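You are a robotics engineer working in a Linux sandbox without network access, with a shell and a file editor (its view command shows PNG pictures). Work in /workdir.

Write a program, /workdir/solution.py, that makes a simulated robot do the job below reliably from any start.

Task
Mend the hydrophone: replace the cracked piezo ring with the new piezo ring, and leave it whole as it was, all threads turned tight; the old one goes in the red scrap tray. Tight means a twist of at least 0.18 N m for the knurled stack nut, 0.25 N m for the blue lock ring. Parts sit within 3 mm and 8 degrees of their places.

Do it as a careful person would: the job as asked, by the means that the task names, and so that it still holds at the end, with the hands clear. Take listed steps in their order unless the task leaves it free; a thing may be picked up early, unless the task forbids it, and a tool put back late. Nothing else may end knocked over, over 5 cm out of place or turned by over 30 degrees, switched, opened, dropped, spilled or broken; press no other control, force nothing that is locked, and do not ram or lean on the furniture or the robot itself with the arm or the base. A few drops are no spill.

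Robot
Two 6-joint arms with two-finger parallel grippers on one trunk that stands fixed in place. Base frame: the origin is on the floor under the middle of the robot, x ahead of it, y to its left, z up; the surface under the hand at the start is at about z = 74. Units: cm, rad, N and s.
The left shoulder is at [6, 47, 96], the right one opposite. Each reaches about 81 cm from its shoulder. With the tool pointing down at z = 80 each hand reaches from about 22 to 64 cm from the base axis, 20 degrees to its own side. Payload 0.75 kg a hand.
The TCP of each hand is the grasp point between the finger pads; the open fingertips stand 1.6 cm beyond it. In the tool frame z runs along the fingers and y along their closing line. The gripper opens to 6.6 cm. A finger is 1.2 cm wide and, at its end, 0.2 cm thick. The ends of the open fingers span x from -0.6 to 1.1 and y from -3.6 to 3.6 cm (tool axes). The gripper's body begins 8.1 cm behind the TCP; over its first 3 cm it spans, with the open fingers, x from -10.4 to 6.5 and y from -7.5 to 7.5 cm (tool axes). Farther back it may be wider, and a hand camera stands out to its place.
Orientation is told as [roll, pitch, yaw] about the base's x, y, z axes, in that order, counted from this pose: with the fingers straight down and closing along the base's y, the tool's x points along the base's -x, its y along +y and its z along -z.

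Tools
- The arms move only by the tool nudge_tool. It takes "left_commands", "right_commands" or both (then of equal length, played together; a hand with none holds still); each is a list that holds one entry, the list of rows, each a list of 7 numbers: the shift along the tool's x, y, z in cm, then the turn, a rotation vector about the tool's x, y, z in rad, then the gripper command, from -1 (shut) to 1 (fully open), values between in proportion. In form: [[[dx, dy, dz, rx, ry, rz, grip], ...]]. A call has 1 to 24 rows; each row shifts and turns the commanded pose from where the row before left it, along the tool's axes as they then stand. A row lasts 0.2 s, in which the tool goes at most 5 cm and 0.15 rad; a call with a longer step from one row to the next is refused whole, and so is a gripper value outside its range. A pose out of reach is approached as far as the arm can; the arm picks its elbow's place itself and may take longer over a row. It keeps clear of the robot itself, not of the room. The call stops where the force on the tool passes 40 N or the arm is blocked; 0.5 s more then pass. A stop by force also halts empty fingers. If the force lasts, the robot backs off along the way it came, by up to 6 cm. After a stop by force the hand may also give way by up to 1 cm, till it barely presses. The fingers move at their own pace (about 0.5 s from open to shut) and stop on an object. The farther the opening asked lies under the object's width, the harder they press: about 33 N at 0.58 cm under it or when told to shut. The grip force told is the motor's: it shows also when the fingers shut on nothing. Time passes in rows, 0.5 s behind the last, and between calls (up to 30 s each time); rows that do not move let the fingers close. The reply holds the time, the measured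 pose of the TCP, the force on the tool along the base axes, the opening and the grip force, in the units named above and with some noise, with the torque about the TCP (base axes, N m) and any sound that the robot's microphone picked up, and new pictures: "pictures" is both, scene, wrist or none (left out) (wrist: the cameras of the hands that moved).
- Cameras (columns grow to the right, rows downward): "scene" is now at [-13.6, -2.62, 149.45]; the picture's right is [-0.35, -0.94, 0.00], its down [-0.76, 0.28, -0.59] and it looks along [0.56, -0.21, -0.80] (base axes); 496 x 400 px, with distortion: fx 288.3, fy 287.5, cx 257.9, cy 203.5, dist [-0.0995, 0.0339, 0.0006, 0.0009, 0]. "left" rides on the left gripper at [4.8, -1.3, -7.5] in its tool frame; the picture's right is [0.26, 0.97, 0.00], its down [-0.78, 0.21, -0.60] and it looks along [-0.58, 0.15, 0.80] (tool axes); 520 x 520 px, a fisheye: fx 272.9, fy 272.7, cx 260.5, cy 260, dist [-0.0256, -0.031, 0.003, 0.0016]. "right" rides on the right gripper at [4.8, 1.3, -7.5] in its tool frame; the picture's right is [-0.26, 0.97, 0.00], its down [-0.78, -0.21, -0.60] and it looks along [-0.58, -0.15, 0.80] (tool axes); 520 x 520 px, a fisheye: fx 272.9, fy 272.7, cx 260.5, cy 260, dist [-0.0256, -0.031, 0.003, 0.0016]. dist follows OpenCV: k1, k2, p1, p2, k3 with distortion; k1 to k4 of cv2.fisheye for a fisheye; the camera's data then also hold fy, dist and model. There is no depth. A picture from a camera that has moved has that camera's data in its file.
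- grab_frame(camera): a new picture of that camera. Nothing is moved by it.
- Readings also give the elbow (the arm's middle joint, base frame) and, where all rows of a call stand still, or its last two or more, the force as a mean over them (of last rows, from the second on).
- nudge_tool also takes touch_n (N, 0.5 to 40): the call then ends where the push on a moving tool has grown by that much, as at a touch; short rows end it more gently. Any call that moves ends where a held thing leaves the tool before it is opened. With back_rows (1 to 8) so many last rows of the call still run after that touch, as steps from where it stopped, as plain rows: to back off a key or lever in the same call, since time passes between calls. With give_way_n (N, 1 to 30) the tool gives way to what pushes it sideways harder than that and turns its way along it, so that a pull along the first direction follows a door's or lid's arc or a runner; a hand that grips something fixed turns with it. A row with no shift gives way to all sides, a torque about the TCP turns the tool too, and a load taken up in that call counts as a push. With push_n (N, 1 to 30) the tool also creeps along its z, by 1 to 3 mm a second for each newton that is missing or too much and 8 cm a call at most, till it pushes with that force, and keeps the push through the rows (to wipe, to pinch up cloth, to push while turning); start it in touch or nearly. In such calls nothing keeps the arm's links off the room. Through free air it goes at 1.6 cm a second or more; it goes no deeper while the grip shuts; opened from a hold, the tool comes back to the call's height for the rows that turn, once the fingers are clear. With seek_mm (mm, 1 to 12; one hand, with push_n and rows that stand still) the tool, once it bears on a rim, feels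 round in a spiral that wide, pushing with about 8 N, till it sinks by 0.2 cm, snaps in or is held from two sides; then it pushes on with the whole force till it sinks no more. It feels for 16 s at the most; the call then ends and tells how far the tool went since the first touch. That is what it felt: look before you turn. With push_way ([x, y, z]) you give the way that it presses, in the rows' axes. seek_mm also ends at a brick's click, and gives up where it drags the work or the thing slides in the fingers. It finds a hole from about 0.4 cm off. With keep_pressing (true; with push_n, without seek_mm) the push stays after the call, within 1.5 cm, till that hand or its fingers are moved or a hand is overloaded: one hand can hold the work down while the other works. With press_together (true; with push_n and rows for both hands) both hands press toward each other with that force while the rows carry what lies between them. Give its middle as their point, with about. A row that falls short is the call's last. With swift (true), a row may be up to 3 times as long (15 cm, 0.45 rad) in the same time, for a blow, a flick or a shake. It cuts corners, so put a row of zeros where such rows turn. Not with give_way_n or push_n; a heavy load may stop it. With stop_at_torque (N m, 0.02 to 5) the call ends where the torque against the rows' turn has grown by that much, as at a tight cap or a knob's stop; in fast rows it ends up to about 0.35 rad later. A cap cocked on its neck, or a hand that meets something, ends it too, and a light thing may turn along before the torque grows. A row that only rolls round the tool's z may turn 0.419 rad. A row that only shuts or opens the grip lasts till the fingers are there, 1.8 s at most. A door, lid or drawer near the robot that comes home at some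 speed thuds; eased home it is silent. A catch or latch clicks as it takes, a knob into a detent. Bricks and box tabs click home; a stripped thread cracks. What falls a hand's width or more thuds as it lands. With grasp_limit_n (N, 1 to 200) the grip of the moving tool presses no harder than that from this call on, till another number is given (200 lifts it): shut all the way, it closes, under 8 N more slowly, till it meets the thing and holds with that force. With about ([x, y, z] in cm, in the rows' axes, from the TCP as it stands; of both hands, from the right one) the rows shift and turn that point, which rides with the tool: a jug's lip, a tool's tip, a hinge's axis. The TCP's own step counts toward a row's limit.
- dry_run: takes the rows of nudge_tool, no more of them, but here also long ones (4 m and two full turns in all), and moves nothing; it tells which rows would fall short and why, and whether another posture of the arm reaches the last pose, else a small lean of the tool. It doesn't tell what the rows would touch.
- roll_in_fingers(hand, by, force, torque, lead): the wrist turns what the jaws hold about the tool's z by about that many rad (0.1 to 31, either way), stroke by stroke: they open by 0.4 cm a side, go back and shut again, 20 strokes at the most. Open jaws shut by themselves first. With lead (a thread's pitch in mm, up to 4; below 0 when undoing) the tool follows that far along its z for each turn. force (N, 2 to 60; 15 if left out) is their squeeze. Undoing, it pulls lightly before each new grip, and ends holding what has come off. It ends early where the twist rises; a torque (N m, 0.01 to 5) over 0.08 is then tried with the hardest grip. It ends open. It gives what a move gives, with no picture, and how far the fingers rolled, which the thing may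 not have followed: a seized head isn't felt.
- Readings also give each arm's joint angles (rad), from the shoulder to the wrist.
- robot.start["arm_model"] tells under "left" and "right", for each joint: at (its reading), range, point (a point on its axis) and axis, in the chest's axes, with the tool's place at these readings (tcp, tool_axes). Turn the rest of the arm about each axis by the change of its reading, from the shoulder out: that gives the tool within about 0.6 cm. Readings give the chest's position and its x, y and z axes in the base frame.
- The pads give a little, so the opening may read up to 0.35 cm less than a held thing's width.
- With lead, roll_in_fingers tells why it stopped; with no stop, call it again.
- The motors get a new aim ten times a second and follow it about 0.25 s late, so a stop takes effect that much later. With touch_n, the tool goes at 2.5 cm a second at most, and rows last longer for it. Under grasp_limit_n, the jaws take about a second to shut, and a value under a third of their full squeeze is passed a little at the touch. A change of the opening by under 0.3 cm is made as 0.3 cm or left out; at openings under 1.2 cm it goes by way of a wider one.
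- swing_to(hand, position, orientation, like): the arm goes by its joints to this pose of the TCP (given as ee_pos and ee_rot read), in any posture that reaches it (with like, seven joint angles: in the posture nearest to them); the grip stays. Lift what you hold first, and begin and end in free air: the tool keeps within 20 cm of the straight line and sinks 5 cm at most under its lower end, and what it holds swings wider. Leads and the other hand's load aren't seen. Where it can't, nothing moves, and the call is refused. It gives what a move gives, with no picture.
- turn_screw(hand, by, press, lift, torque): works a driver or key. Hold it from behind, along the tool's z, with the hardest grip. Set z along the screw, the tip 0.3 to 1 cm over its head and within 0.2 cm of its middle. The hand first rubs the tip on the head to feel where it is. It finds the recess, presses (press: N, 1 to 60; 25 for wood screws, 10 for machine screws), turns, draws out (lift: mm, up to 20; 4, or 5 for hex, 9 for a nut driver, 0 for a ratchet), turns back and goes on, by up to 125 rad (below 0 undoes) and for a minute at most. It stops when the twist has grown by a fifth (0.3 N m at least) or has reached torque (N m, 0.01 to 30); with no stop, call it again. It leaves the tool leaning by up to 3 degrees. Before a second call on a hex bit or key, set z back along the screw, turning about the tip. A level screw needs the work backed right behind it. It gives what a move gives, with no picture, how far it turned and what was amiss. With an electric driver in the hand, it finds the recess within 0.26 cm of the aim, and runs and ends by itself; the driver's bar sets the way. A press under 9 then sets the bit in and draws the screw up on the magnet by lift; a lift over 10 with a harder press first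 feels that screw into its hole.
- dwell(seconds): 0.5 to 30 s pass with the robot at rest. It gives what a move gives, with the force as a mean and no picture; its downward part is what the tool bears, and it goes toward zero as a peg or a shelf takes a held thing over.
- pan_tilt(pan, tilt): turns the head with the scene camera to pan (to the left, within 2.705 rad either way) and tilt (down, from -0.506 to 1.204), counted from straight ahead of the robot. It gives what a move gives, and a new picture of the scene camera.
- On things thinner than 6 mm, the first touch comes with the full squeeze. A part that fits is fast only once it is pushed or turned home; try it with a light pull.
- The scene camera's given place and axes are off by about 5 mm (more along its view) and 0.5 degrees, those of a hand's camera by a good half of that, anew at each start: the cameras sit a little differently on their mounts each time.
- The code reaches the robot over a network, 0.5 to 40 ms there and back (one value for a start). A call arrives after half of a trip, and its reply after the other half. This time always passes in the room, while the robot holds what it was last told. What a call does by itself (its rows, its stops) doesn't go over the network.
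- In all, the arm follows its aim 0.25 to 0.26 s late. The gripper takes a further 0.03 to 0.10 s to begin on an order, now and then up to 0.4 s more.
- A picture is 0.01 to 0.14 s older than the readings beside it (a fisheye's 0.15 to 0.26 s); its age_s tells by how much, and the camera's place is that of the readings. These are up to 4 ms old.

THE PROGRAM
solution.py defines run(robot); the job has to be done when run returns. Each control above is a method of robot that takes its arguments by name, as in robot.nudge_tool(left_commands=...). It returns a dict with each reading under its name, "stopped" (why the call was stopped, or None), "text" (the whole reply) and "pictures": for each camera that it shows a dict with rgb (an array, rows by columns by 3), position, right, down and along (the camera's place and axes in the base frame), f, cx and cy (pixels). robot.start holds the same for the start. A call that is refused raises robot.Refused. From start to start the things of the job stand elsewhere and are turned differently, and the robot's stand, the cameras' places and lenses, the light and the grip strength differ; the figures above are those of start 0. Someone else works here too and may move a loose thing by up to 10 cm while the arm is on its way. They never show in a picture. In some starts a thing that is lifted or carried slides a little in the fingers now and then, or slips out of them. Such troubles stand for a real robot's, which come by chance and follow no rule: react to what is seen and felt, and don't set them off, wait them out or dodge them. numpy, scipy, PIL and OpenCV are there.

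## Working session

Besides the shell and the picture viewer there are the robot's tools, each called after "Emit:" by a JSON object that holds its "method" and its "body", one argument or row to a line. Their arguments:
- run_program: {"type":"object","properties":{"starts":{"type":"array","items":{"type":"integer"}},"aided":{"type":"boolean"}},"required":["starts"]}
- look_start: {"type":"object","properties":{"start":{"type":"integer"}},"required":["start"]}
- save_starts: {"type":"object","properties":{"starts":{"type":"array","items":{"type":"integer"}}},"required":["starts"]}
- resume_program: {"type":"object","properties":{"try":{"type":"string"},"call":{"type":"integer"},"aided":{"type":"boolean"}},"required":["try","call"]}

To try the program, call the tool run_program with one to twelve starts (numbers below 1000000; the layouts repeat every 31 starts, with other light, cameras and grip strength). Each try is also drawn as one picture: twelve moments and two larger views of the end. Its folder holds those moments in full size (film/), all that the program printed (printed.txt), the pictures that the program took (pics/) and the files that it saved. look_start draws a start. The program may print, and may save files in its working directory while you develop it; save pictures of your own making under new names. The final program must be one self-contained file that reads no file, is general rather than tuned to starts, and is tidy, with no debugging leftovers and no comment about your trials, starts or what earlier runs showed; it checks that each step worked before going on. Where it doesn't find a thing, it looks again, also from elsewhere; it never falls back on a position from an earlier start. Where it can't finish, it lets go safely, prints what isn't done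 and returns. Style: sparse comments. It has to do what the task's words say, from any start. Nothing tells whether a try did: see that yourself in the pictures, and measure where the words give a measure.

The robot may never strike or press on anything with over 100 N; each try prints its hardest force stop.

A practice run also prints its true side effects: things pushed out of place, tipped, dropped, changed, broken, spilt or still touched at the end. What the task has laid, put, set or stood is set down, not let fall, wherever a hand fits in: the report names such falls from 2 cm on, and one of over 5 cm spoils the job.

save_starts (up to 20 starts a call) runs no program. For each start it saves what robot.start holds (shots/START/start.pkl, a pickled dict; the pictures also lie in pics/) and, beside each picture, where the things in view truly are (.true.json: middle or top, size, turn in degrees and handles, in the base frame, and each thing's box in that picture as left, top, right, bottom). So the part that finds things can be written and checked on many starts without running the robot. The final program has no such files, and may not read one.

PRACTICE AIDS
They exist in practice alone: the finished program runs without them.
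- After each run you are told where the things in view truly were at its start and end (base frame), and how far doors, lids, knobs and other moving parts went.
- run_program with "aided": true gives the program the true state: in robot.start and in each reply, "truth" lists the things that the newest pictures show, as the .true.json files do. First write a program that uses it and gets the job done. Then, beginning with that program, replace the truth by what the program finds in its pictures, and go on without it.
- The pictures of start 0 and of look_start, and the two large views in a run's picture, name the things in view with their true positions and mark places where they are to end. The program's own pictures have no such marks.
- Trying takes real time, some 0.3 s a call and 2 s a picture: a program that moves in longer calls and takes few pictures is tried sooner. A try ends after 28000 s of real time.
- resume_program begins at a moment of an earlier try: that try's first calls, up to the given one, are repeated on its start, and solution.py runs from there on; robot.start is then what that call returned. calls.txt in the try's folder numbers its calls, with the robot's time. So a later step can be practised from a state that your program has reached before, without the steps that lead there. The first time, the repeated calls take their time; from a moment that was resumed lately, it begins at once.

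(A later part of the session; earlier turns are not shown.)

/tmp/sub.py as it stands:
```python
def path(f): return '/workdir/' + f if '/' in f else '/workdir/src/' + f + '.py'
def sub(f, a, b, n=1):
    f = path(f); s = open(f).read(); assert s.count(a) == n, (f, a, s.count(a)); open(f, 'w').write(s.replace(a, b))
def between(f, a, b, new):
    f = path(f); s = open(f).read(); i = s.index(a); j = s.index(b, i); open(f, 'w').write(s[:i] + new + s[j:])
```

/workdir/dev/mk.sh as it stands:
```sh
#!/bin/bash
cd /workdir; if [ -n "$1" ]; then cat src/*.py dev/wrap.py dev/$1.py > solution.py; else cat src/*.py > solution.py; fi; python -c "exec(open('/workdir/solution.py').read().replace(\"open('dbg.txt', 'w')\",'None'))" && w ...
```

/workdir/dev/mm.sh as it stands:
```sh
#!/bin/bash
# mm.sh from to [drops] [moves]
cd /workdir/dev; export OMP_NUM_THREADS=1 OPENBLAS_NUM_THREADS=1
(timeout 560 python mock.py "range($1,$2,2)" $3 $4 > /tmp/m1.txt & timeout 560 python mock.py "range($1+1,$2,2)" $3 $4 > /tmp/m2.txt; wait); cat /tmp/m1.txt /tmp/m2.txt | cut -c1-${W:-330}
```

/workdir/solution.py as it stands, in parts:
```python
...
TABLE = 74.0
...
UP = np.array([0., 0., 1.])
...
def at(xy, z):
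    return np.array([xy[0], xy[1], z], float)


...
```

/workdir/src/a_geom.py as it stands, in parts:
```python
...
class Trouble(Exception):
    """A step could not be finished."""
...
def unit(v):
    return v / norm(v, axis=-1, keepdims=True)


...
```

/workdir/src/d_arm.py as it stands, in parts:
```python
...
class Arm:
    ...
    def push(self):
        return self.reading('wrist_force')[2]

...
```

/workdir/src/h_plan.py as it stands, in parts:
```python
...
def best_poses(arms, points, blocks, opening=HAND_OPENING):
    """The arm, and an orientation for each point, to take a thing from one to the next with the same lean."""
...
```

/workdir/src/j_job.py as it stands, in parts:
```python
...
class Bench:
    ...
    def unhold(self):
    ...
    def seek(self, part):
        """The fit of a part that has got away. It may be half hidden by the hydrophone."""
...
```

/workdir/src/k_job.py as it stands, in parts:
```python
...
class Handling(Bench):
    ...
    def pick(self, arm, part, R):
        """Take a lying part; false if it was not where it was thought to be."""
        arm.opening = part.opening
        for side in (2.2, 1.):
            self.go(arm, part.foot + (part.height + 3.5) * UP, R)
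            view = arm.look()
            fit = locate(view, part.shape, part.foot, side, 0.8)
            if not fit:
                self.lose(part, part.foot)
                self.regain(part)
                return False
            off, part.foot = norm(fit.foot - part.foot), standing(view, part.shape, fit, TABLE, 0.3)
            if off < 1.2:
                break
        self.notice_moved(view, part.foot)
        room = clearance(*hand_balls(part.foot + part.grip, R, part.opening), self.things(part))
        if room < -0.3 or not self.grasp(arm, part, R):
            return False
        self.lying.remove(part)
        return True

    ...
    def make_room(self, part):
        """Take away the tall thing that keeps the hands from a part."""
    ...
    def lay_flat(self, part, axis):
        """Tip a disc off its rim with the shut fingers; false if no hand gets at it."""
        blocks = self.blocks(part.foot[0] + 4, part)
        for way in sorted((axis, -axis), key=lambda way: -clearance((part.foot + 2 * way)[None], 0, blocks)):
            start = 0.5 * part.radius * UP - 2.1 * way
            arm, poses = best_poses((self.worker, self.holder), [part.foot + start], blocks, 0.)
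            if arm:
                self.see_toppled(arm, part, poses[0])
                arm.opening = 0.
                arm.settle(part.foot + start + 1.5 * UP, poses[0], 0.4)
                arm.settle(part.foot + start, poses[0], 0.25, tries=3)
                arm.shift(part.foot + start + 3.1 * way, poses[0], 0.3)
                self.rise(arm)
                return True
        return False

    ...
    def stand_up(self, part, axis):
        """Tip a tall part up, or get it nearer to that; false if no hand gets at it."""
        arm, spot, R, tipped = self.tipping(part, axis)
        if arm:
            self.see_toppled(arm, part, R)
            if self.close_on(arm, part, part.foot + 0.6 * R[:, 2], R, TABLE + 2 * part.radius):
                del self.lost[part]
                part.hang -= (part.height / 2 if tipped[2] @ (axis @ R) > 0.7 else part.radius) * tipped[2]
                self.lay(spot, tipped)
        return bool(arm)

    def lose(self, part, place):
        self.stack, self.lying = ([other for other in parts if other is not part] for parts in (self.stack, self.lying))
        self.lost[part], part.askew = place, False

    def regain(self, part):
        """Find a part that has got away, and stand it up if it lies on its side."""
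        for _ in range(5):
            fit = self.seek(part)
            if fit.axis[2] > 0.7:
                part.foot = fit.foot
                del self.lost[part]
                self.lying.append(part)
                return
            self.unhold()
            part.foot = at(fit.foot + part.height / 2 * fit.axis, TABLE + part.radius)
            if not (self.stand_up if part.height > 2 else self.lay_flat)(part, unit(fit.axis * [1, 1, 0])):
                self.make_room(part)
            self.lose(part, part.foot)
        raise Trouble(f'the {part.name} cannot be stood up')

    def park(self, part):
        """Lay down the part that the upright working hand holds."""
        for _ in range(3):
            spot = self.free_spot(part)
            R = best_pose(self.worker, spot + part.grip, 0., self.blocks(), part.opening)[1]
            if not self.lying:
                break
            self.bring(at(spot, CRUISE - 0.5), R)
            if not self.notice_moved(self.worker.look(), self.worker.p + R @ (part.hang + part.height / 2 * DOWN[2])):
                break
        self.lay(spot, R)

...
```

```bash
cd /workdir; cat > /tmp/e5.py <<'EOF'
import sys; sys.path.insert(0,'/tmp')
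from sub import *
between('k_job','    def regain(self','    def park(self','''    def regain(self, part, place):
        """Find a part that has got away from a place, and set it right if it lies on its side."""
        for _ in range(6):
            self.lose(part, place)
            fit = self.seek(part)
            del self.lost[part]
            self.lying.append(part)
            if fit.axis[2] > 0.7:
                part.foot = fit.foot
                return
            part.foot = at(fit.foot + part.height / 2 * fit.axis, TABLE + part.radius)
            self.unhold()
            if not (self.stand_up if part.height > 2 else self.lay_flat)(part, unit(fit.axis * [1, 1, 0])):
                self.make_room(part)
            place = part.foot
        raise Trouble(f'the {part.name} lies on its side')

''')
sub('k_job','''                del self.lost[part]
                part.hang''','''                self.lying.remove(part)
                part.hang''')
sub('k_job','''                self.lose(part, part.foot)
                self.regain(part)
''','''                self.regain(part, part.foot)
''')
sub('n_main','self.regain(part)','self.regain(part, self.lost[part])')
sub('k_job','''            start = 0.5 * part.radius * UP - 2.1 * way
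            arm, poses = best_poses((self.worker, self.holder), [part.foot + start], blocks, 0.)
''','''            start, push = 0.5 * part.radius * UP - 2.1 * way, 3.1 * way
            at_the_end = [[x - push[0], y - push[1], *rest] for x, y, *rest in blocks]
            arm, poses = best_poses((self.worker, self.holder), [part.foot + start], blocks + at_the_end, 0.)
''')
sub('k_job','part.foot + start + 3.1 * way','part.foot + start + push')
EOF
python /tmp/e5.py; time TOPPLE=0.6 W=360 dev/mm.sh 205 235 0.005 0.02 | sed 's/TA: the [a-z]* hand lost its load at [^]]*]/d/g'
```

```text
205 OK  t=674 n=414 cpu 11 back 1.4 {'room': (-0.91, 75, 'carry>pick>grasp>close_on>settle')}
207 OK  t=988 n=616 cpu 12 back 0.0 {'parts': (-0.08, 334, ''), 'load': (0.02, 139, ''), 'TIPPED': (-1, 'black cap', 'LuLu')} d. d. d. d.
209 OK  t=819 n=502 cpu 12 back 0.0 {'parts': (-0.32, 163, 'find_cracked>look'), 'load': (-0.32, 334, 'carry>pick>grasp>close_on>grip'), 'hands': (-0.49, 366, 'put_on>tighten>stroke>settle'), 'FLAT': (-1, 'upper piezo ring')} d. d. TA: the left hand lost its l
211 OK  t=845 n=531 cpu 11 back 0.0 {'parts': (-0.25, 276, ''), 'FLAT': (-1, 'green insulator')} d. d. d. d.
213 OK  t=842 n=536 cpu 14 back 0.1 {} d. d. d. d.
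215 OK  t=719 n=443 cpu 11 back 0.0 {'parts': (-3.41, 249, 'fetch>pick>grasp>close_on>settle'), 'load': (-2.04, 191, 'park>lay>bring>go>go')} d.
217 OK  t=729 n=451 cpu 24 back 0.0 {} d.
219 OK  t=939 n=600 cpu 12 back 0.0 {'parts': (-3.85, 401, 'regain>seek>searching>unhold>open')} d. d. d. d. TA: the right hand lost its load at
221 OK  t=790 n=497 cpu 15 back 0.0 {'load': (-0.11, 327, '')} d. d. d.
223 OK  t=676 n=424 cpu 12 back 0.0 {} d. d.
225 OK  t=741 n=452 cpu 12 back 0.0 {'room': (-1.83, 76, 'carry>pick>grasp>close_on>settle')} TA: the right hand was stopped at [39.  -4.  83.8]: left the tool.
227 OK  t=692 n=435 cpu 12 back 0.0 {} d. d.
229 OK  t=1047 n=669 cpu 16 back 0.1 {'drag': (0.02, 416, ''), 'TIPPED': (-1, 'black cap', 'Lu'), 'FLAT': (-1, 'upper piezo ring')} d. d. d. d. TA: the left hand l
231 OK  t=1172 n=769 cpu 26 back 0.1 {'parts': (-0.36, 564, 'fetch>pick>grasp>close_on>settle'), 'drag': (0.02, 522, ''), 'FLAT': (-1, 'stack nut'), 'hands': (0.19, 564, '')} d. d. d. TA: the left hand lost its
233 OK  t=881 n=554 cpu 13 back 0.0 {'room': (-1.4, 74, 'carry>pick>grasp>close_on>settle'), 'FLAT': (-1, 'new piezo ring')} d. d. d. d. TA: the ri
206 OK  t=867 n=551 cpu 21 back 0.0 {'room': (-0.51, 531, 'scrap>carry>lay>let_go>open'), 'hands': (-0.49, 455, 'put_on>tighten>stroke>settle')} d. d. d. d.
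208 OK  t=874 n=550 cpu 13 back 0.0 {} d. d. d.
210 OK  t=956 n=612 cpu 13 back 0.9 {'FLAT': (-1, 'green insulator')} d. d. d. d. d. TA: the left hand lost its l
212 OK  t=856 n=551 cpu 11 back 0.0 {'parts': (-0.48, 267, 'fetch>pick>grasp>close_on>settle'), 'table': (0.03, 351, ''), 'room': (-1.09, 523, 'scrap>carry>lay>let_go>open')} d. d. d. TA: the right 
214 OK  t=1092 n=688 cpu 15 back 0.0 {'table': (0.03, 448, ''), 'load': (0.02, 300, ''), 'FLAT': (-1, 'green insulator')} d. d. d. d. TA: the right ha
216 OK  t=837 n=526 cpu 13 back 0.0 {'FLAT': (-1, 'green insulator')} d. d.
218 OK  t=766 n=484 cpu 14 back 0.1 {} d.
220 OK  t=883 n=556 cpu 12 back 0.0 {} d. d. d.
222 OK  t=940 n=586 cpu 15 back 1.8 {'parts': (-0.05, 408, ''), 'FLAT': (-1, 'brass electrode'), 'TIPPED': (-1, 'black cap', 'Lu')} d. d. d.
224 OK  t=777 n=490 cpu 12 back 0.0 {'FLAT': (-1, 'upper piezo ring')} d.
226 OK  t=954 n=603 cpu 13 back 0.1 {'room': (-0.54, 78, 'carry>pick>grasp>close_on>settle'), 'load': (0.02, 308, ''), 'FLAT': (-1, 'green insulator')} d. d. d. TA: the left hand lost its load at [45.1  9.  91.
228 OK  t=794 n=500 cpu 13 back 2.0 {'FLAT': (-1, 'green insulator')} d. d.
230 OK  t=925 n=584 cpu 16 back 0.0 {'room': (-0.14, 77, ''), 'load': (0.08, 467, '')} d. d. d. d.
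232 OK  t=792 n=509 cpu 10 back 1.0 {} d. d.
234 OK  t=846 n=524 cpu 13 back 0.0 {'FLAT': (-1, 'lower piezo ring')} d. d.
real	3m33.421s
user	6m43.019s
sys	0m10.136s
```

```bash
cd /workdir; dev/mk.sh g6; cp -r src old/src_0815; free -m; du -sh runs; df -h /workdir | tail -1
```

```text
2256 solution.py
               total        used        free      shared  buff/cache   available
Mem:            3984         362        3396          13         453        3622
Swap:              0           0           0
6.5G	runs
/dev/vda        252G  8.1G   74G  10% /
```

Emit:
{"method": "run_program", "body": {
  "starts": [1,8,40,35,37,36,38,34,41,45],
  "aided": true
}}

```text
start 1: the program ran to its end; ended at 1236 s after 631 calls; force stops 0; side effects: none; picture: runs/041_start1/film.png
truly, at the start (base frame, cm): hydrophone body middle [45.4, -7.0, 79.5], turned -87.0 degrees; piezo ring middle [50.5, 6.1, 74.7], turned 87.0 degrees; yellow guard cage middle [44.7, -7.0, 82.7], turned -87.0 degrees; black hydrophone cap middle [44.7, -7.0, 82.3], turned -87.0 degrees; blue lock ring middle [44.7, -7.0, 78.9], turned -87.0 degrees; red scrap tray top [39.5, 2.8, 74.4], turned -177.0 degrees; red scrap tray middle [39.5, 2.8, 75.2], turned -177.0 degrees; yellow jack plug middle [33.1, 26.9, 74.7], turned 177.0 degrees; red jack plug middle [36.8, 26.9, 74.7], turned 177.0 degrees; white jack plug middle [29.4, 26.9, 74.7], turned 177.0 degrees; blue jack plug middle [40.5, 26.9, 74.7], turned 177.0 degrees; green jack plug middle [44.2, 26.9, 74.7], turned 177.0 degrees; microphone foot middle [38.1, -42.9, 76.4], turned -105.0 degrees; microphone foot middle [31.1, -42.9, 76.4], turned -80.0 degrees; microphone foot middle [45.1, -42.9,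 76.4], turned -65.0 degrees; hydrophone leaflet middle [71.8, -10.1, 87.3], turned -97.0 degrees
truly, at the end (base frame, cm): hydrophone body middle [45.5, -7.2, 79.5], turned -86.0 degrees; yellow guard cage middle [44.8, -7.3, 82.7], turned -66.0 degrees; black hydrophone cap middle [44.8, -7.3, 82.3], turned -59.0 degrees; blue lock ring middle [44.8, -7.3, 78.9], turned 32.0 degrees; cracked piezo ring middle [39.9, 2.5, 75.1], turned -16.0 degrees; red scrap tray top [39.5, 2.8, 74.4], turned -177.0 degrees; microphone foot middle [31.1, -42.9, 76.4], turned -80.0 degrees; microphone foot middle [38.1, -42.9, 76.4], turned -105.0 degrees; white jack plug middle [29.4, 26.9, 74.7], turned 177.0 degrees; yellow jack plug middle [33.1, 26.9, 74.7], turned 177.0 degrees; red jack plug middle [36.8, 26.9, 74.7], turned 177.0 degrees; pink piezo washer middle [31.1, -51.1, 74.4], turned -90.0 degrees; blue jack plug middle [40.5, 26.9, 74.7], turned 177.0 degrees; pink piezo washer middle [38.1, -51.1, 74.4], turned -90.0 degrees; microphone foot middle [45.1, -42.9, 76.4], turned -65.0 degrees; green jack plug middle [44.2, 26.9, 74.7], turned 177.0 degrees
Trying again: the right hand lost its load at [42.2 -9.2 88.7].
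Trying again: the right hand lost its load at [ 33.4 -20.   88.6].
Trying again: the right hand lost its load at [ 27.6 -19.1  86.4].

start 8: the program ran to its end; ended at 1182 s after 626 calls; force stops 1, the hardest at 52 N; side effects: none; picture: runs/041_start8/film.png
truly, at the start (base frame, cm): hydrophone body middle [49.8, -16.1, 79.5], turned -156.0 degrees; piezo ring middle [50.3, 0.0, 74.7], turned -105.0 degrees; yellow guard cage middle [49.5, -15.5, 82.7], turned -156.0 degrees; black hydrophone cap middle [49.5, -15.5, 82.3], turned -156.0 degrees; blue lock ring middle [49.5, -15.5, 78.9], turned -156.0 degrees; red scrap tray top [39.3, 7.4, 74.4], turned -57.0 degrees; red scrap tray middle [39.3, 7.4, 75.2], turned -57.0 degrees; white jack plug middle [29.4, 21.9, 74.7], turned 177.0 degrees; yellow jack plug middle [33.1, 21.9, 74.7], turned 177.0 degrees; microphone foot middle [31.1, -47.8, 76.4], turned -80.0 degrees; red jack plug middle [36.8, 21.9, 74.7], turned 177.0 degrees; microphone foot middle [38.1, -47.8, 76.4], turned -105.0 degrees; blue jack plug middle [40.5, 21.9, 74.7], turned 177.0 degrees; microphone foot middle [45.1, -47.8, 76.4], turned -65.0 degrees; green jack plug middle [44.2, 21.9, 74.7], turned 177.0 degrees; pink piezo washer middle [31.1, -56.0, 74.4], turned -90.0 degrees
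truly, at the end (base frame, cm): hydrophone body middle [49.2, -15.1, 79.5], turned -158.0 degrees; yellow guard cage middle [48.8, -14.4, 82.7], turned -132.0 degrees; black hydrophone cap middle [48.9, -14.4, 82.3], turned -131.0 degrees; blue lock ring middle [48.9, -14.4, 78.9], turned -52.0 degrees; cracked piezo ring middle [39.1, 7.6, 75.1], turned -40.0 degrees; red scrap tray top [39.3, 7.4, 74.4], turned -57.0 degrees; microphone foot middle [31.1, -47.8, 76.4], turned -80.0 degrees; microphone foot middle [38.1, -47.8, 76.4], turned -105.0 degrees; microphone foot middle [45.1, -47.8, 76.4], turned -65.0 degrees; pink piezo washer middle [31.1, -56.0, 74.4], turned -90.0 degrees; white jack plug middle [29.4, 21.9, 74.7], turned 177.0 degrees; yellow jack plug middle [33.1, 21.9, 74.7], turned 177.0 degrees; pink piezo washer middle [38.1, -56.0, 74.4], turned -90.0 degrees; red jack plug middle [36.8, 21.9, 74.7], turned 177.0 degrees; blue jack plug middle [40.5, 21.9, 74.7], turned 177.0 degrees; green jack plug middle [44.2, 21.9, 74.7], turned 177.0 degrees
Trying again: the right hand was stopped at [ 33.8 -27.7  74.4]: stopped in row 1 (right hand): the force on the tool passed its limit at 52 N (the readings are from after the stop); the commanded pose is now the measured one.

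start 40: the program ran to its end; ended at 984 s after 527 calls; force stops 0; side effects: none; picture: runs/041_start40/film.png
truly, at the start (base frame, cm): hydrophone body middle [45.7, -13.3, 79.5], turned -51.0 degrees; piezo ring middle [54.3, -10.1, 74.7], turned -134.0 degrees; yellow guard cage middle [45.1, -13.8, 82.7], turned -51.0 degrees; black hydrophone cap middle [45.1, -13.8, 82.3], turned -51.0 degrees; blue lock ring middle [45.1, -13.8, 78.9], turned -51.0 degrees; red scrap tray top [43.1, 13.1, 74.4], turned 119.0 degrees; microphone foot middle [45.1, -42.9, 76.4], turned -65.0 degrees; microphone foot middle [38.1, -42.9, 76.4], turned -105.0 degrees; microphone foot middle [31.1, -42.9, 76.4], turned -80.0 degrees; pink piezo washer middle [45.1, -51.1, 74.4], turned -90.0 degrees; pink piezo washer middle [38.1, -51.1, 74.4], turned -90.0 degrees; red scrap tray middle [43.1, 13.1, 75.2], turned 119.0 degrees; pink piezo washer middle [31.1, -51.1, 74.4], turned -90.0 degrees; purple weight middle [45.1, -59.3, 74.5], turned -90.0 degrees; brass weight middle [38.1, -59.3, 74.5], turned -90.0 degrees; white jack plug middle [29.4, 26.9, 74.7], turned 177.0 degrees
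truly, at the end (base frame, cm): hydrophone body middle [44.8, -12.6, 79.5], turned -44.0 degrees; yellow guard cage middle [44.2, -13.1, 82.7], turned -17.0 degrees; black hydrophone cap middle [44.2, -13.1, 82.3], turned -17.0 degrees; blue lock ring middle [44.2, -13.1, 78.9], turned 76.0 degrees; cracked piezo ring middle [43.2, 13.0, 75.1], turned 116.0 degrees; red scrap tray top [43.2, 12.9, 74.4], turned 119.0 degrees; microphone foot middle [31.1, -42.9, 76.4], turned -80.0 degrees; microphone foot middle [38.1, -42.9, 76.4], turned -105.0 degrees; pink piezo washer middle [31.1, -51.1, 74.4], turned -90.0 degrees; white jack plug middle [29.4, 26.9, 74.7], turned 177.0 degrees; yellow jack plug middle [33.1, 26.9, 74.7], turned 177.0 degrees; microphone foot middle [45.1, -42.9, 76.4], turned -65.0 degrees; pink piezo washer middle [38.1, -51.1, 74.4], turned -90.0 degrees; red jack plug middle [36.8, 26.9, 74.7], turned 177.0 degrees; blue jack plug middle [40.5, 26.9, 74.7], turned 177.0 degrees; pink piezo washer middle [45.1, -51.1, 74.4], turned -90.0 degrees

start 35: the program ran to its end; ended at 1241 s after 679 calls; force stops 0; side effects: none; picture: runs/041_start35/film.png
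truly, at the start (base frame, cm): hydrophone body middle [37.8, 8.5, 79.5], turned -102.0 degrees; piezo ring middle [50.9, 2.1, 74.7], turned -35.0 degrees; yellow guard cage middle [37.1, 8.7, 82.7], turned -102.0 degrees; black hydrophone cap middle [37.1, 8.7, 82.3], turned -102.0 degrees; blue lock ring middle [37.1, 8.7, 78.9], turned -102.0 degrees; red scrap tray top [42.4, -5.7, 74.4], turned -95.0 degrees; red jack plug middle [36.8, 26.9, 74.7], turned 177.0 degrees; blue jack plug middle [40.5, 26.9, 74.7], turned 177.0 degrees; yellow jack plug middle [33.1, 26.9, 74.7], turned 177.0 degrees; green jack plug middle [44.2, 26.9, 74.7], turned 177.0 degrees; white jack plug middle [29.4, 26.9, 74.7], turned 177.0 degrees; red scrap tray middle [42.4, -5.7, 75.2], turned -95.0 degrees; hydrophone leaflet middle [70.7, 2.3, 87.3], turned -99.0 degrees
truly, at the end (base frame, cm): hydrophone body middle [38.7, 8.5, 79.5], turned -109.0 degrees; piezo ring middle [37.9, 8.8, 80.2], turned -165.0 degrees; brass electrode middle [37.9, 8.8, 81.3], turned -112.0 degrees; piezo ring middle [37.9, 8.7, 82.4], turned -126.0 degrees; green insulator middle [37.9, 8.8, 83.6], turned -152.0 degrees; yellow guard cage middle [37.9, 8.7, 82.7], turned -85.0 degrees; black hydrophone cap middle [37.9, 8.8, 82.3], turned -3.0 degrees; blue lock ring middle [37.9, 8.8, 78.9], turned 16.0 degrees; cracked piezo ring middle [42.6, -7.6, 75.1], turned -47.0 degrees; red scrap tray top [42.4, -7.7, 74.4], turned -84.0 degrees; microphone foot middle [31.1, -42.9, 76.4], turned -80.0 degrees; microphone foot middle [38.1, -42.9, 76.4], turned -105.0 degrees; pink piezo washer middle [31.1, -51.1, 74.4], turned -90.0 degrees; pink piezo washer middle [38.1, -51.1, 74.4], turned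 -90.0 degrees; white jack plug middle [29.4, 26.9, 74.7], turned 177.0 degrees; microphone foot middle [45.1, -42.9, 76.4], turned -65.0 degrees
Trying again: the hydrophone does not stand as planned.

start 37: the program ran to its end; ended at 1154 s after 617 calls; force stops 0; side effects: none; picture: runs/041_start37/film.png
truly, at the start (base frame, cm): hydrophone body middle [37.1, 17.1, 79.5], turned -28.0 degrees; piezo ring middle [54.7, -1.6, 74.7], turned 124.0 degrees; yellow guard cage middle [36.7, 16.4, 82.7], turned -28.0 degrees; black hydrophone cap middle [36.7, 16.4, 82.3], turned -28.0 degrees; blue lock ring middle [36.7, 16.4, 78.9], turned -28.0 degrees; red scrap tray top [50.6, 12.3, 74.4], turned 179.0 degrees; red scrap tray middle [50.6, 12.3, 75.2], turned 179.0 degrees; blue jack plug middle [40.5, 31.9, 74.7], turned 177.0 degrees; red jack plug middle [36.8, 31.9, 74.7], turned 177.0 degrees; green jack plug middle [44.2, 31.9, 74.7], turned 177.0 degrees; yellow jack plug middle [33.1, 31.9, 74.7], turned 177.0 degrees; white jack plug middle [29.4, 31.9, 74.7], turned 177.0 degrees; microphone foot middle [38.1, -37.9, 76.4], turned -105.0 degrees; microphone foot middle [31.1, -37.9, 76.4], turned -80.0 degrees; microphone foot middle [45.1, -37.9, 76.4], turned -65.0 degrees
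truly, at the end (base frame, cm): hydrophone body middle [36.2, 17.1, 79.5], turned -27.0 degrees; yellow guard cage middle [35.8, 16.4, 82.7], turned 15.0 degrees; black hydrophone cap middle [35.8, 16.5, 82.3], turned 15.0 degrees; blue lock ring middle [35.8, 16.5, 78.9], turned 117.0 degrees; cracked piezo ring middle [50.7, 12.7, 75.1], turned -15.0 degrees; red scrap tray top [50.6, 12.4, 74.4], turned 179.0 degrees; microphone foot middle [31.1, -37.9, 76.4], turned -80.0 degrees; microphone foot middle [38.1, -37.9, 76.4], turned -105.0 degrees; pink piezo washer middle [31.1, -46.1, 74.4], turned -90.0 degrees; pink piezo washer middle [38.1, -46.1, 74.4], turned -90.0 degrees; white jack plug middle [29.4, 31.9, 74.7], turned 177.0 degrees; yellow jack plug middle [33.1, 31.9, 74.7], turned 177.0 degrees; red jack plug middle [36.8, 31.9, 74.7], turned 177.0 degrees; microphone foot middle [45.1, -37.9, 76.4], turned -65.0 degrees; black weight middle [31.1, -54.3, 74.5], turned -90.0 degrees; blue jack plug middle [40.5, 31.9, 74.7], turned 177.0 degrees

start 36: the program ran to its end; ended at 1415 s after 800 calls; force stops 0; side effects: cm foot3 was pushed out of place; hy body is still touched; picture: runs/041_start36/film.png
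truly, at the start (base frame, cm): hydrophone body middle [45.3, -1.6, 79.5], turned -32.0 degrees; piezo ring middle [45.9, 21.1, 74.7], turned -37.0 degrees; yellow guard cage middle [44.9, -2.3, 82.7], turned -32.0 degrees; black hydrophone cap middle [44.9, -2.3, 82.3], turned -32.0 degrees; blue lock ring middle [44.9, -2.3, 78.9], turned -32.0 degrees; red scrap tray top [52.4, 9.2, 74.4], turned 6.0 degrees; microphone foot middle [36.1, -37.8, 76.4], turned -80.0 degrees; microphone foot middle [43.1, -37.8, 76.4], turned -105.0 degrees; microphone foot middle [50.1, -37.8, 76.4], turned -65.0 degrees; white jack plug middle [34.4, 31.9, 74.7], turned 177.0 degrees; yellow jack plug middle [38.1, 31.9, 74.7], turned 177.0 degrees; red jack plug middle [41.8, 31.9, 74.7], turned 177.0 degrees; red scrap tray middle [52.4, 9.2, 75.2], turned 6.0 degrees; blue jack plug middle [45.5, 31.9, 74.7], turned 177.0 degrees; pink piezo washer middle [36.1, -46.0, 74.4], turned -90.0 degrees; green jack plug middle [49.2, 31.9, 74.7], turned 177.0 degrees
truly, at the end (base frame, cm): hydrophone body middle [40.3, -5.3, 79.5], turned 3.0 degrees; piezo ring middle [40.4, -6.0, 80.2], turned 50.0 degrees; brass electrode middle [31.5, -13.8, 75.3], turned -30.0 degrees; piezo ring middle [41.0, -23.4, 74.7], turned 73.0 degrees; green insulator middle [40.2, -17.2, 74.5], turned 115.0 degrees; yellow guard cage middle [48.6, -12.4, 77.9], turned -58.0 degrees; knurled stack nut middle [43.9, -26.2, 75.2], turned 89.0 degrees; black hydrophone cap middle [48.4, -22.2, 77.5], turned -53.0 degrees; blue lock ring middle [48.6, -12.4, 74.7], turned 43.0 degrees; cracked piezo ring middle [33.6, -19.9, 74.7], turned -45.0 degrees; microphone foot middle [37.6, -13.9, 76.4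], turned -23.0 degrees; red scrap tray middle [52.4, 9.2, 75.2], turned 6.0 degrees; microphone foot middle [43.7, -35.4, 76.4], turned -99.0 degrees; microphone foot middle [36.1, -37.8, 76.4], turned -80.0 degrees; pink piezo washer middle [36.1, -46.0, 74.4], turned -90.0 degrees; pink piezo washer middle [43.1, -46.0, 74.4], turned -90.0 degrees
Trying again: the brass electrode could not be moved.
Trying again: the brass electrode could not be moved.
Trying again: the brass electrode could not be moved.
Trying again: the brass electrode could not be moved.
Trying again: the brass electrode could not be picked up.
.fetch(part)
    ~~~~~~~~~~^^^^^^
  File "solution.py", line 1656, in fetch
    raise Trouble(f'the {part.name} could not be picked up')
<run_path>.Trouble: the brass electrode could not be picked up

start 38: the program ran to its end; ended at 424 s after 201 calls; force stops 0; side effects: none; picture: runs/041_start38/film.png
truly, at the start (base frame, cm): hydrophone body middle [38.5, 9.8, 79.5], turned -128.0 degrees; piezo ring middle [49.1, 7.4, 74.7], turned 36.0 degrees; yellow guard cage middle [37.9, 10.2, 82.7], turned -128.0 degrees; black hydrophone cap middle [37.9, 10.2, 82.3], turned -128.0 degrees; blue lock ring middle [37.9, 10.2, 78.9], turned -128.0 degrees; red scrap tray top [53.6, -8.2, 74.4], turned 178.0 degrees; red scrap tray middle [53.6, -8.2, 75.2], turned 178.0 degrees; blue jack plug middle [45.5, 21.9, 74.7], turned 177.0 degrees; red jack plug middle [41.8, 21.9, 74.7], turned 177.0 degrees; green jack plug middle [49.2, 21.9, 74.7], turned 177.0 degrees; yellow jack plug middle [38.1, 21.9, 74.7], turned 177.0 degrees; white jack plug middle [34.4, 21.9, 74.7], turned 177.0 degrees; patch chart middle [81.5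, 45.5, 87.3], turned -90.0 degrees
truly, at the end (base frame, cm): hydrophone body middle [36.6, -4.8, 79.5], turned -7.0 degrees; piezo ring middle [38.2, -30.5, 74.7], turned -26.0 degrees; brass electrode middle [36.5, -5.6, 81.3], turned -7.0 degrees; piezo ring middle [36.5, -5.6, 82.4], turned -7.0 degrees; green insulator middle [36.5, -5.6, 83.6], turned -7.0 degrees; yellow guard cage middle [43.3, -12.2, 77.9], turned -85.0 degrees; knurled stack nut middle [36.9, -17.2, 74.4], turned -38.0 degrees; black hydrophone cap middle [46.9, -18.1, 77.5], turned -123.0 degrees; blue lock ring middle [43.3, -12.1, 74.7], turned 25.0 degrees; cracked piezo ring middle [36.5, -5.6, 80.2], turned -7.0 degrees; red scrap tray top [53.6, -8.2, 74.4], turned 178.0 degrees; red scrap tray middle [53.6, -8.2, 75.2], turned 178.0 degrees; microphone foot middle [36.1, -47.9, 76.4], turned -80.0 degrees; microphone foot middle [43.1, -47.9, 76.4], turned -105.0 degrees; white jack plug middle [34.4, 21.9, 74.7], turned 177.0 degrees; yellow jack plug middle [38.1, 21.9, 74.7], turned 177.0 degrees
^^^^^^^^^^^^
  File "solution.py", line 1444, in close_on
    raise Trouble(f'the fingers do not come to rest at the {part.name}')
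<run_path>.Trouble: the fingers do not come to rest at the stack nut

start 34: the program ran to its end; ended at 1587 s after 804 calls; force stops 0; side effects: none; picture: runs/041_start34/film.png
truly, at the start (base frame, cm): hydrophone body middle [47.5, -17.8, 79.5], turned -114.0 degrees; piezo ring middle [66.4, -20.4, 74.7], turned -15.0 degrees; yellow guard cage middle [46.8, -17.5, 82.7], turned -114.0 degrees; black hydrophone cap middle [46.8, -17.5, 82.3], turned -114.0 degrees; blue lock ring middle [46.8, -17.5, 78.9], turned -114.0 degrees; red scrap tray top [60.1, -5.8, 74.4], turned 135.0 degrees; white jack plug middle [34.4, 16.9, 74.7], turned 177.0 degrees; yellow jack plug middle [38.1, 16.9, 74.7], turned 177.0 degrees; red jack plug middle [41.8, 16.9, 74.7], turned 177.0 degrees; blue jack plug middle [45.5, 16.9, 74.7], turned 177.0 degrees; green jack plug middle [49.2, 16.9, 74.7], turned 177.0 degrees; red scrap tray middle [60.1, -5.8, 75.2], turned 135.0 degrees; microphone foot middle [36.1, -52.8, 76.4], turned -80.0 degrees; microphone foot middle [43.1, -52.8, 76.4], turned -105.0 degrees
truly, at the end (base frame, cm): hydrophone body middle [46.7, -16.9, 79.5], turned -113.0 degrees; brass electrode middle [46.0, -16.6, 81.3], turned 74.0 degrees; piezo ring middle [46.0, -16.6, 82.4], turned -115.0 degrees; green insulator middle [46.1, -16.6, 83.6], turned 154.0 degrees; yellow guard cage middle [46.0, -16.5, 82.7], turned -42.0 degrees; knurled stack nut middle [46.0, -16.6, 84.5], turned 77.0 degrees; black hydrophone cap middle [46.0, -16.6, 82.3], turned -84.0 degrees; blue lock ring middle [46.0, -16.6, 78.9], turned 45.0 degrees; cracked piezo ring middle [60.5, -5.3, 75.1], turned 32.0 degrees; red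 scrap tray top [60.1, -5.8, 74.4], turned 135.0 degrees; microphone foot middle [36.1, -52.8, 76.4], turned -80.0 degrees; microphone foot middle [43.1, -52.8, 76.4], turned -105.0 degrees; pink piezo washer middle [36.1, -61.0, 74.4], turned -90.0 degrees; white jack plug middle [34.4, 16.9, 74.7], turned 177.0 degrees; microphone foot middle [50.1, -52.8, 76.4], turned -65.0 degrees; yellow jack plug middle [38.1, 16.9, 74.7], turned 177.0 degrees
Trying again: the right hand lost its load at [ 41.3 -12.8  94.9].
Trying again: the right hand lost its load at [ 41.5 -13.   94.3].
Trying again: the right hand lost its load at [ 41.5 -13.2  94.6].
Trying again: the right hand lost its load at [ 41.4 -13.   94.5].

start 41: the program ran to its end; ended at 1240 s after 696 calls; force stops 0; side effects: none; picture: runs/041_start41/film.png
truly, at the start (base frame, cm): hydrophone body middle [47.1, -14.2, 79.5], turned -44.0 degrees; piezo ring middle [36.4, 11.9, 74.7], turned -16.0 degrees; yellow guard cage middle [46.5, -14.8, 82.7], turned -44.0 degrees; black hydrophone cap middle [46.5, -14.8, 82.3], turned -44.0 degrees; blue lock ring middle [46.5, -14.8, 78.9], turned -44.0 degrees; red scrap tray top [46.4, 0.0, 74.4], turned 96.0 degrees; microphone foot middle [38.1, -37.8, 76.4], turned -105.0 degrees; microphone foot middle [31.1, -37.8, 76.4], turned -80.0 degrees; microphone foot middle [45.1, -37.8, 76.4], turned -65.0 degrees; red scrap tray middle [46.4, 0.0, 75.2], turned 96.0 degrees; pink piezo washer middle [38.1, -46.0, 74.4], turned -90.0 degrees; pink piezo washer middle [31.1, -46.0, 74.4], turned -90.0 degrees; pink piezo washer middle [45.1, -46.0, 74.4], turned -90.0 degrees; brass weight middle [38.1, -54.2, 74.5], turned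 -90.0 degrees; black weight middle [31.1, -54.2, 74.5], turned -90.0 degrees; purple weight middle [45.1, -54.2, 74.5], turned -90.0 degrees
truly, at the end (base frame, cm): hydrophone body middle [46.1, -13.6, 79.5], turned -43.0 degrees; yellow guard cage middle [45.5, -14.2, 82.7], turned -12.0 degrees; black hydrophone cap middle [45.5, -14.2, 82.3], turned -5.0 degrees; blue lock ring middle [45.5, -14.2, 78.9], turned 81.0 degrees; cracked piezo ring middle [46.4, 0.1, 75.1], turned 23.0 degrees; red scrap tray top [46.4, 0.0, 74.4], turned 96.0 degrees; microphone foot middle [31.1, -37.8, 76.4], turned -80.0 degrees; microphone foot middle [38.1, -37.8, 76.4], turned -105.0 degrees; pink piezo washer middle [31.1, -46.0, 74.4], turned -90.0 degrees; white jack plug middle [29.4, 31.9, 74.7], turned 177.0 degrees; yellow jack plug middle [33.1, 31.9, 74.7], turned 177.0 degrees; red jack plug middle [36.8, 31.9, 74.7], turned 177.0 degrees; pink piezo washer middle [38.1, -46.0, 74.4], turned -90.0 degrees; blue jack plug middle [40.5, 31.9, 74.7], turned 177.0 degrees; black weight middle [31.1, -54.2, 74.5], turned -90.0 degrees; microphone foot middle [45.1, -37.8, 76.4], turned -65.0 degrees
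Trying again: the right hand lost its load at [ 36.9  -9.9 101.2].
Trying again: the right hand was stopped at [ 37.4 -10.3  79.4]: stopped in row 8 (left hand): the held thing left the tool; the commanded pose is now the measured one.
Trying again: the hydrophone does not stand as planned.
Trying again: the right hand lost its load at [ 37.4 -10.9  99.3].
Trying again: the right hand lost its load at [ 37.3 -10.6  94.9].

start 45: the program ran to its end; ended at 1099 s after 562 calls; force stops 0; side effects: none; picture: runs/041_start45/film.png
truly, at the start (base frame, cm): hydrophone body middle [38.3, -3.4, 79.5], turned -64.0 degrees; piezo ring middle [56.4, -12.9, 74.7], turned -4.0 degrees; yellow guard cage middle [37.6, -3.7, 82.7], turned -64.0 degrees; black hydrophone cap middle [37.6, -3.7, 82.3], turned -64.0 degrees; blue lock ring middle [37.6, -3.7, 78.9], turned -64.0 degrees; red scrap tray top [53.7, 2.4, 74.4], turned -41.0 degrees; yellow jack plug middle [33.1, 26.9, 74.7], turned 177.0 degrees; white jack plug middle [29.4, 26.9, 74.7], turned 177.0 degrees; red jack plug middle [36.8, 26.9, 74.7], turned 177.0 degrees; blue jack plug middle [40.5, 26.9, 74.7], turned 177.0 degrees; green jack plug middle [44.2, 26.9, 74.7], turned 177.0 degrees; red scrap tray middle [53.7, 2.4, 75.2], turned -41.0 degrees; microphone foot middle [31.1, -42.8, 76.4], turned -80.0 degrees; microphone foot middle [38.1, -42.8, 76.4], turned -105.0 degrees
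truly, at the end (base frame, cm): hydrophone body middle [38.4, -3.9, 79.5], turned -69.0 degrees; yellow guard cage middle [37.7, -4.2, 82.7], turned -24.0 degrees; black hydrophone cap middle [37.7, -4.2, 82.3], turned -40.0 degrees; blue lock ring middle [37.7, -4.2, 78.9], turned 59.0 degrees; cracked piezo ring middle [53.4, 3.2, 75.1], turned -23.0 degrees; red scrap tray top [53.7, 2.4, 74.4], turned -41.0 degrees; microphone foot middle [31.1, -42.8, 76.4], turned -80.0 degrees; microphone foot middle [38.1, -42.8, 76.4], turned -105.0 degrees; pink piezo washer middle [31.1, -51.0, 74.4], turned -90.0 degrees; pink piezo washer middle [38.1, -51.0, 74.4], turned -90.0 degrees; microphone foot middle [45.1, -42.8, 76.4], turned -65.0 degrees; white jack plug middle [29.4, 26.9, 74.7], turned 177.0 degrees; yellow jack plug middle [33.1, 26.9, 74.7], turned 177.0 degrees; red jack plug middle [36.8, 26.9, 74.7], turned 177.0 degrees; blue jack plug middle [40.5, 26.9, 74.7], turned 177.0 degrees; pink piezo washer middle [45.1, -51.0, 74.4], turned -90.0 degrees
Trying again: the right hand lost its load at [ 54.2 -16.1  88.9].
```

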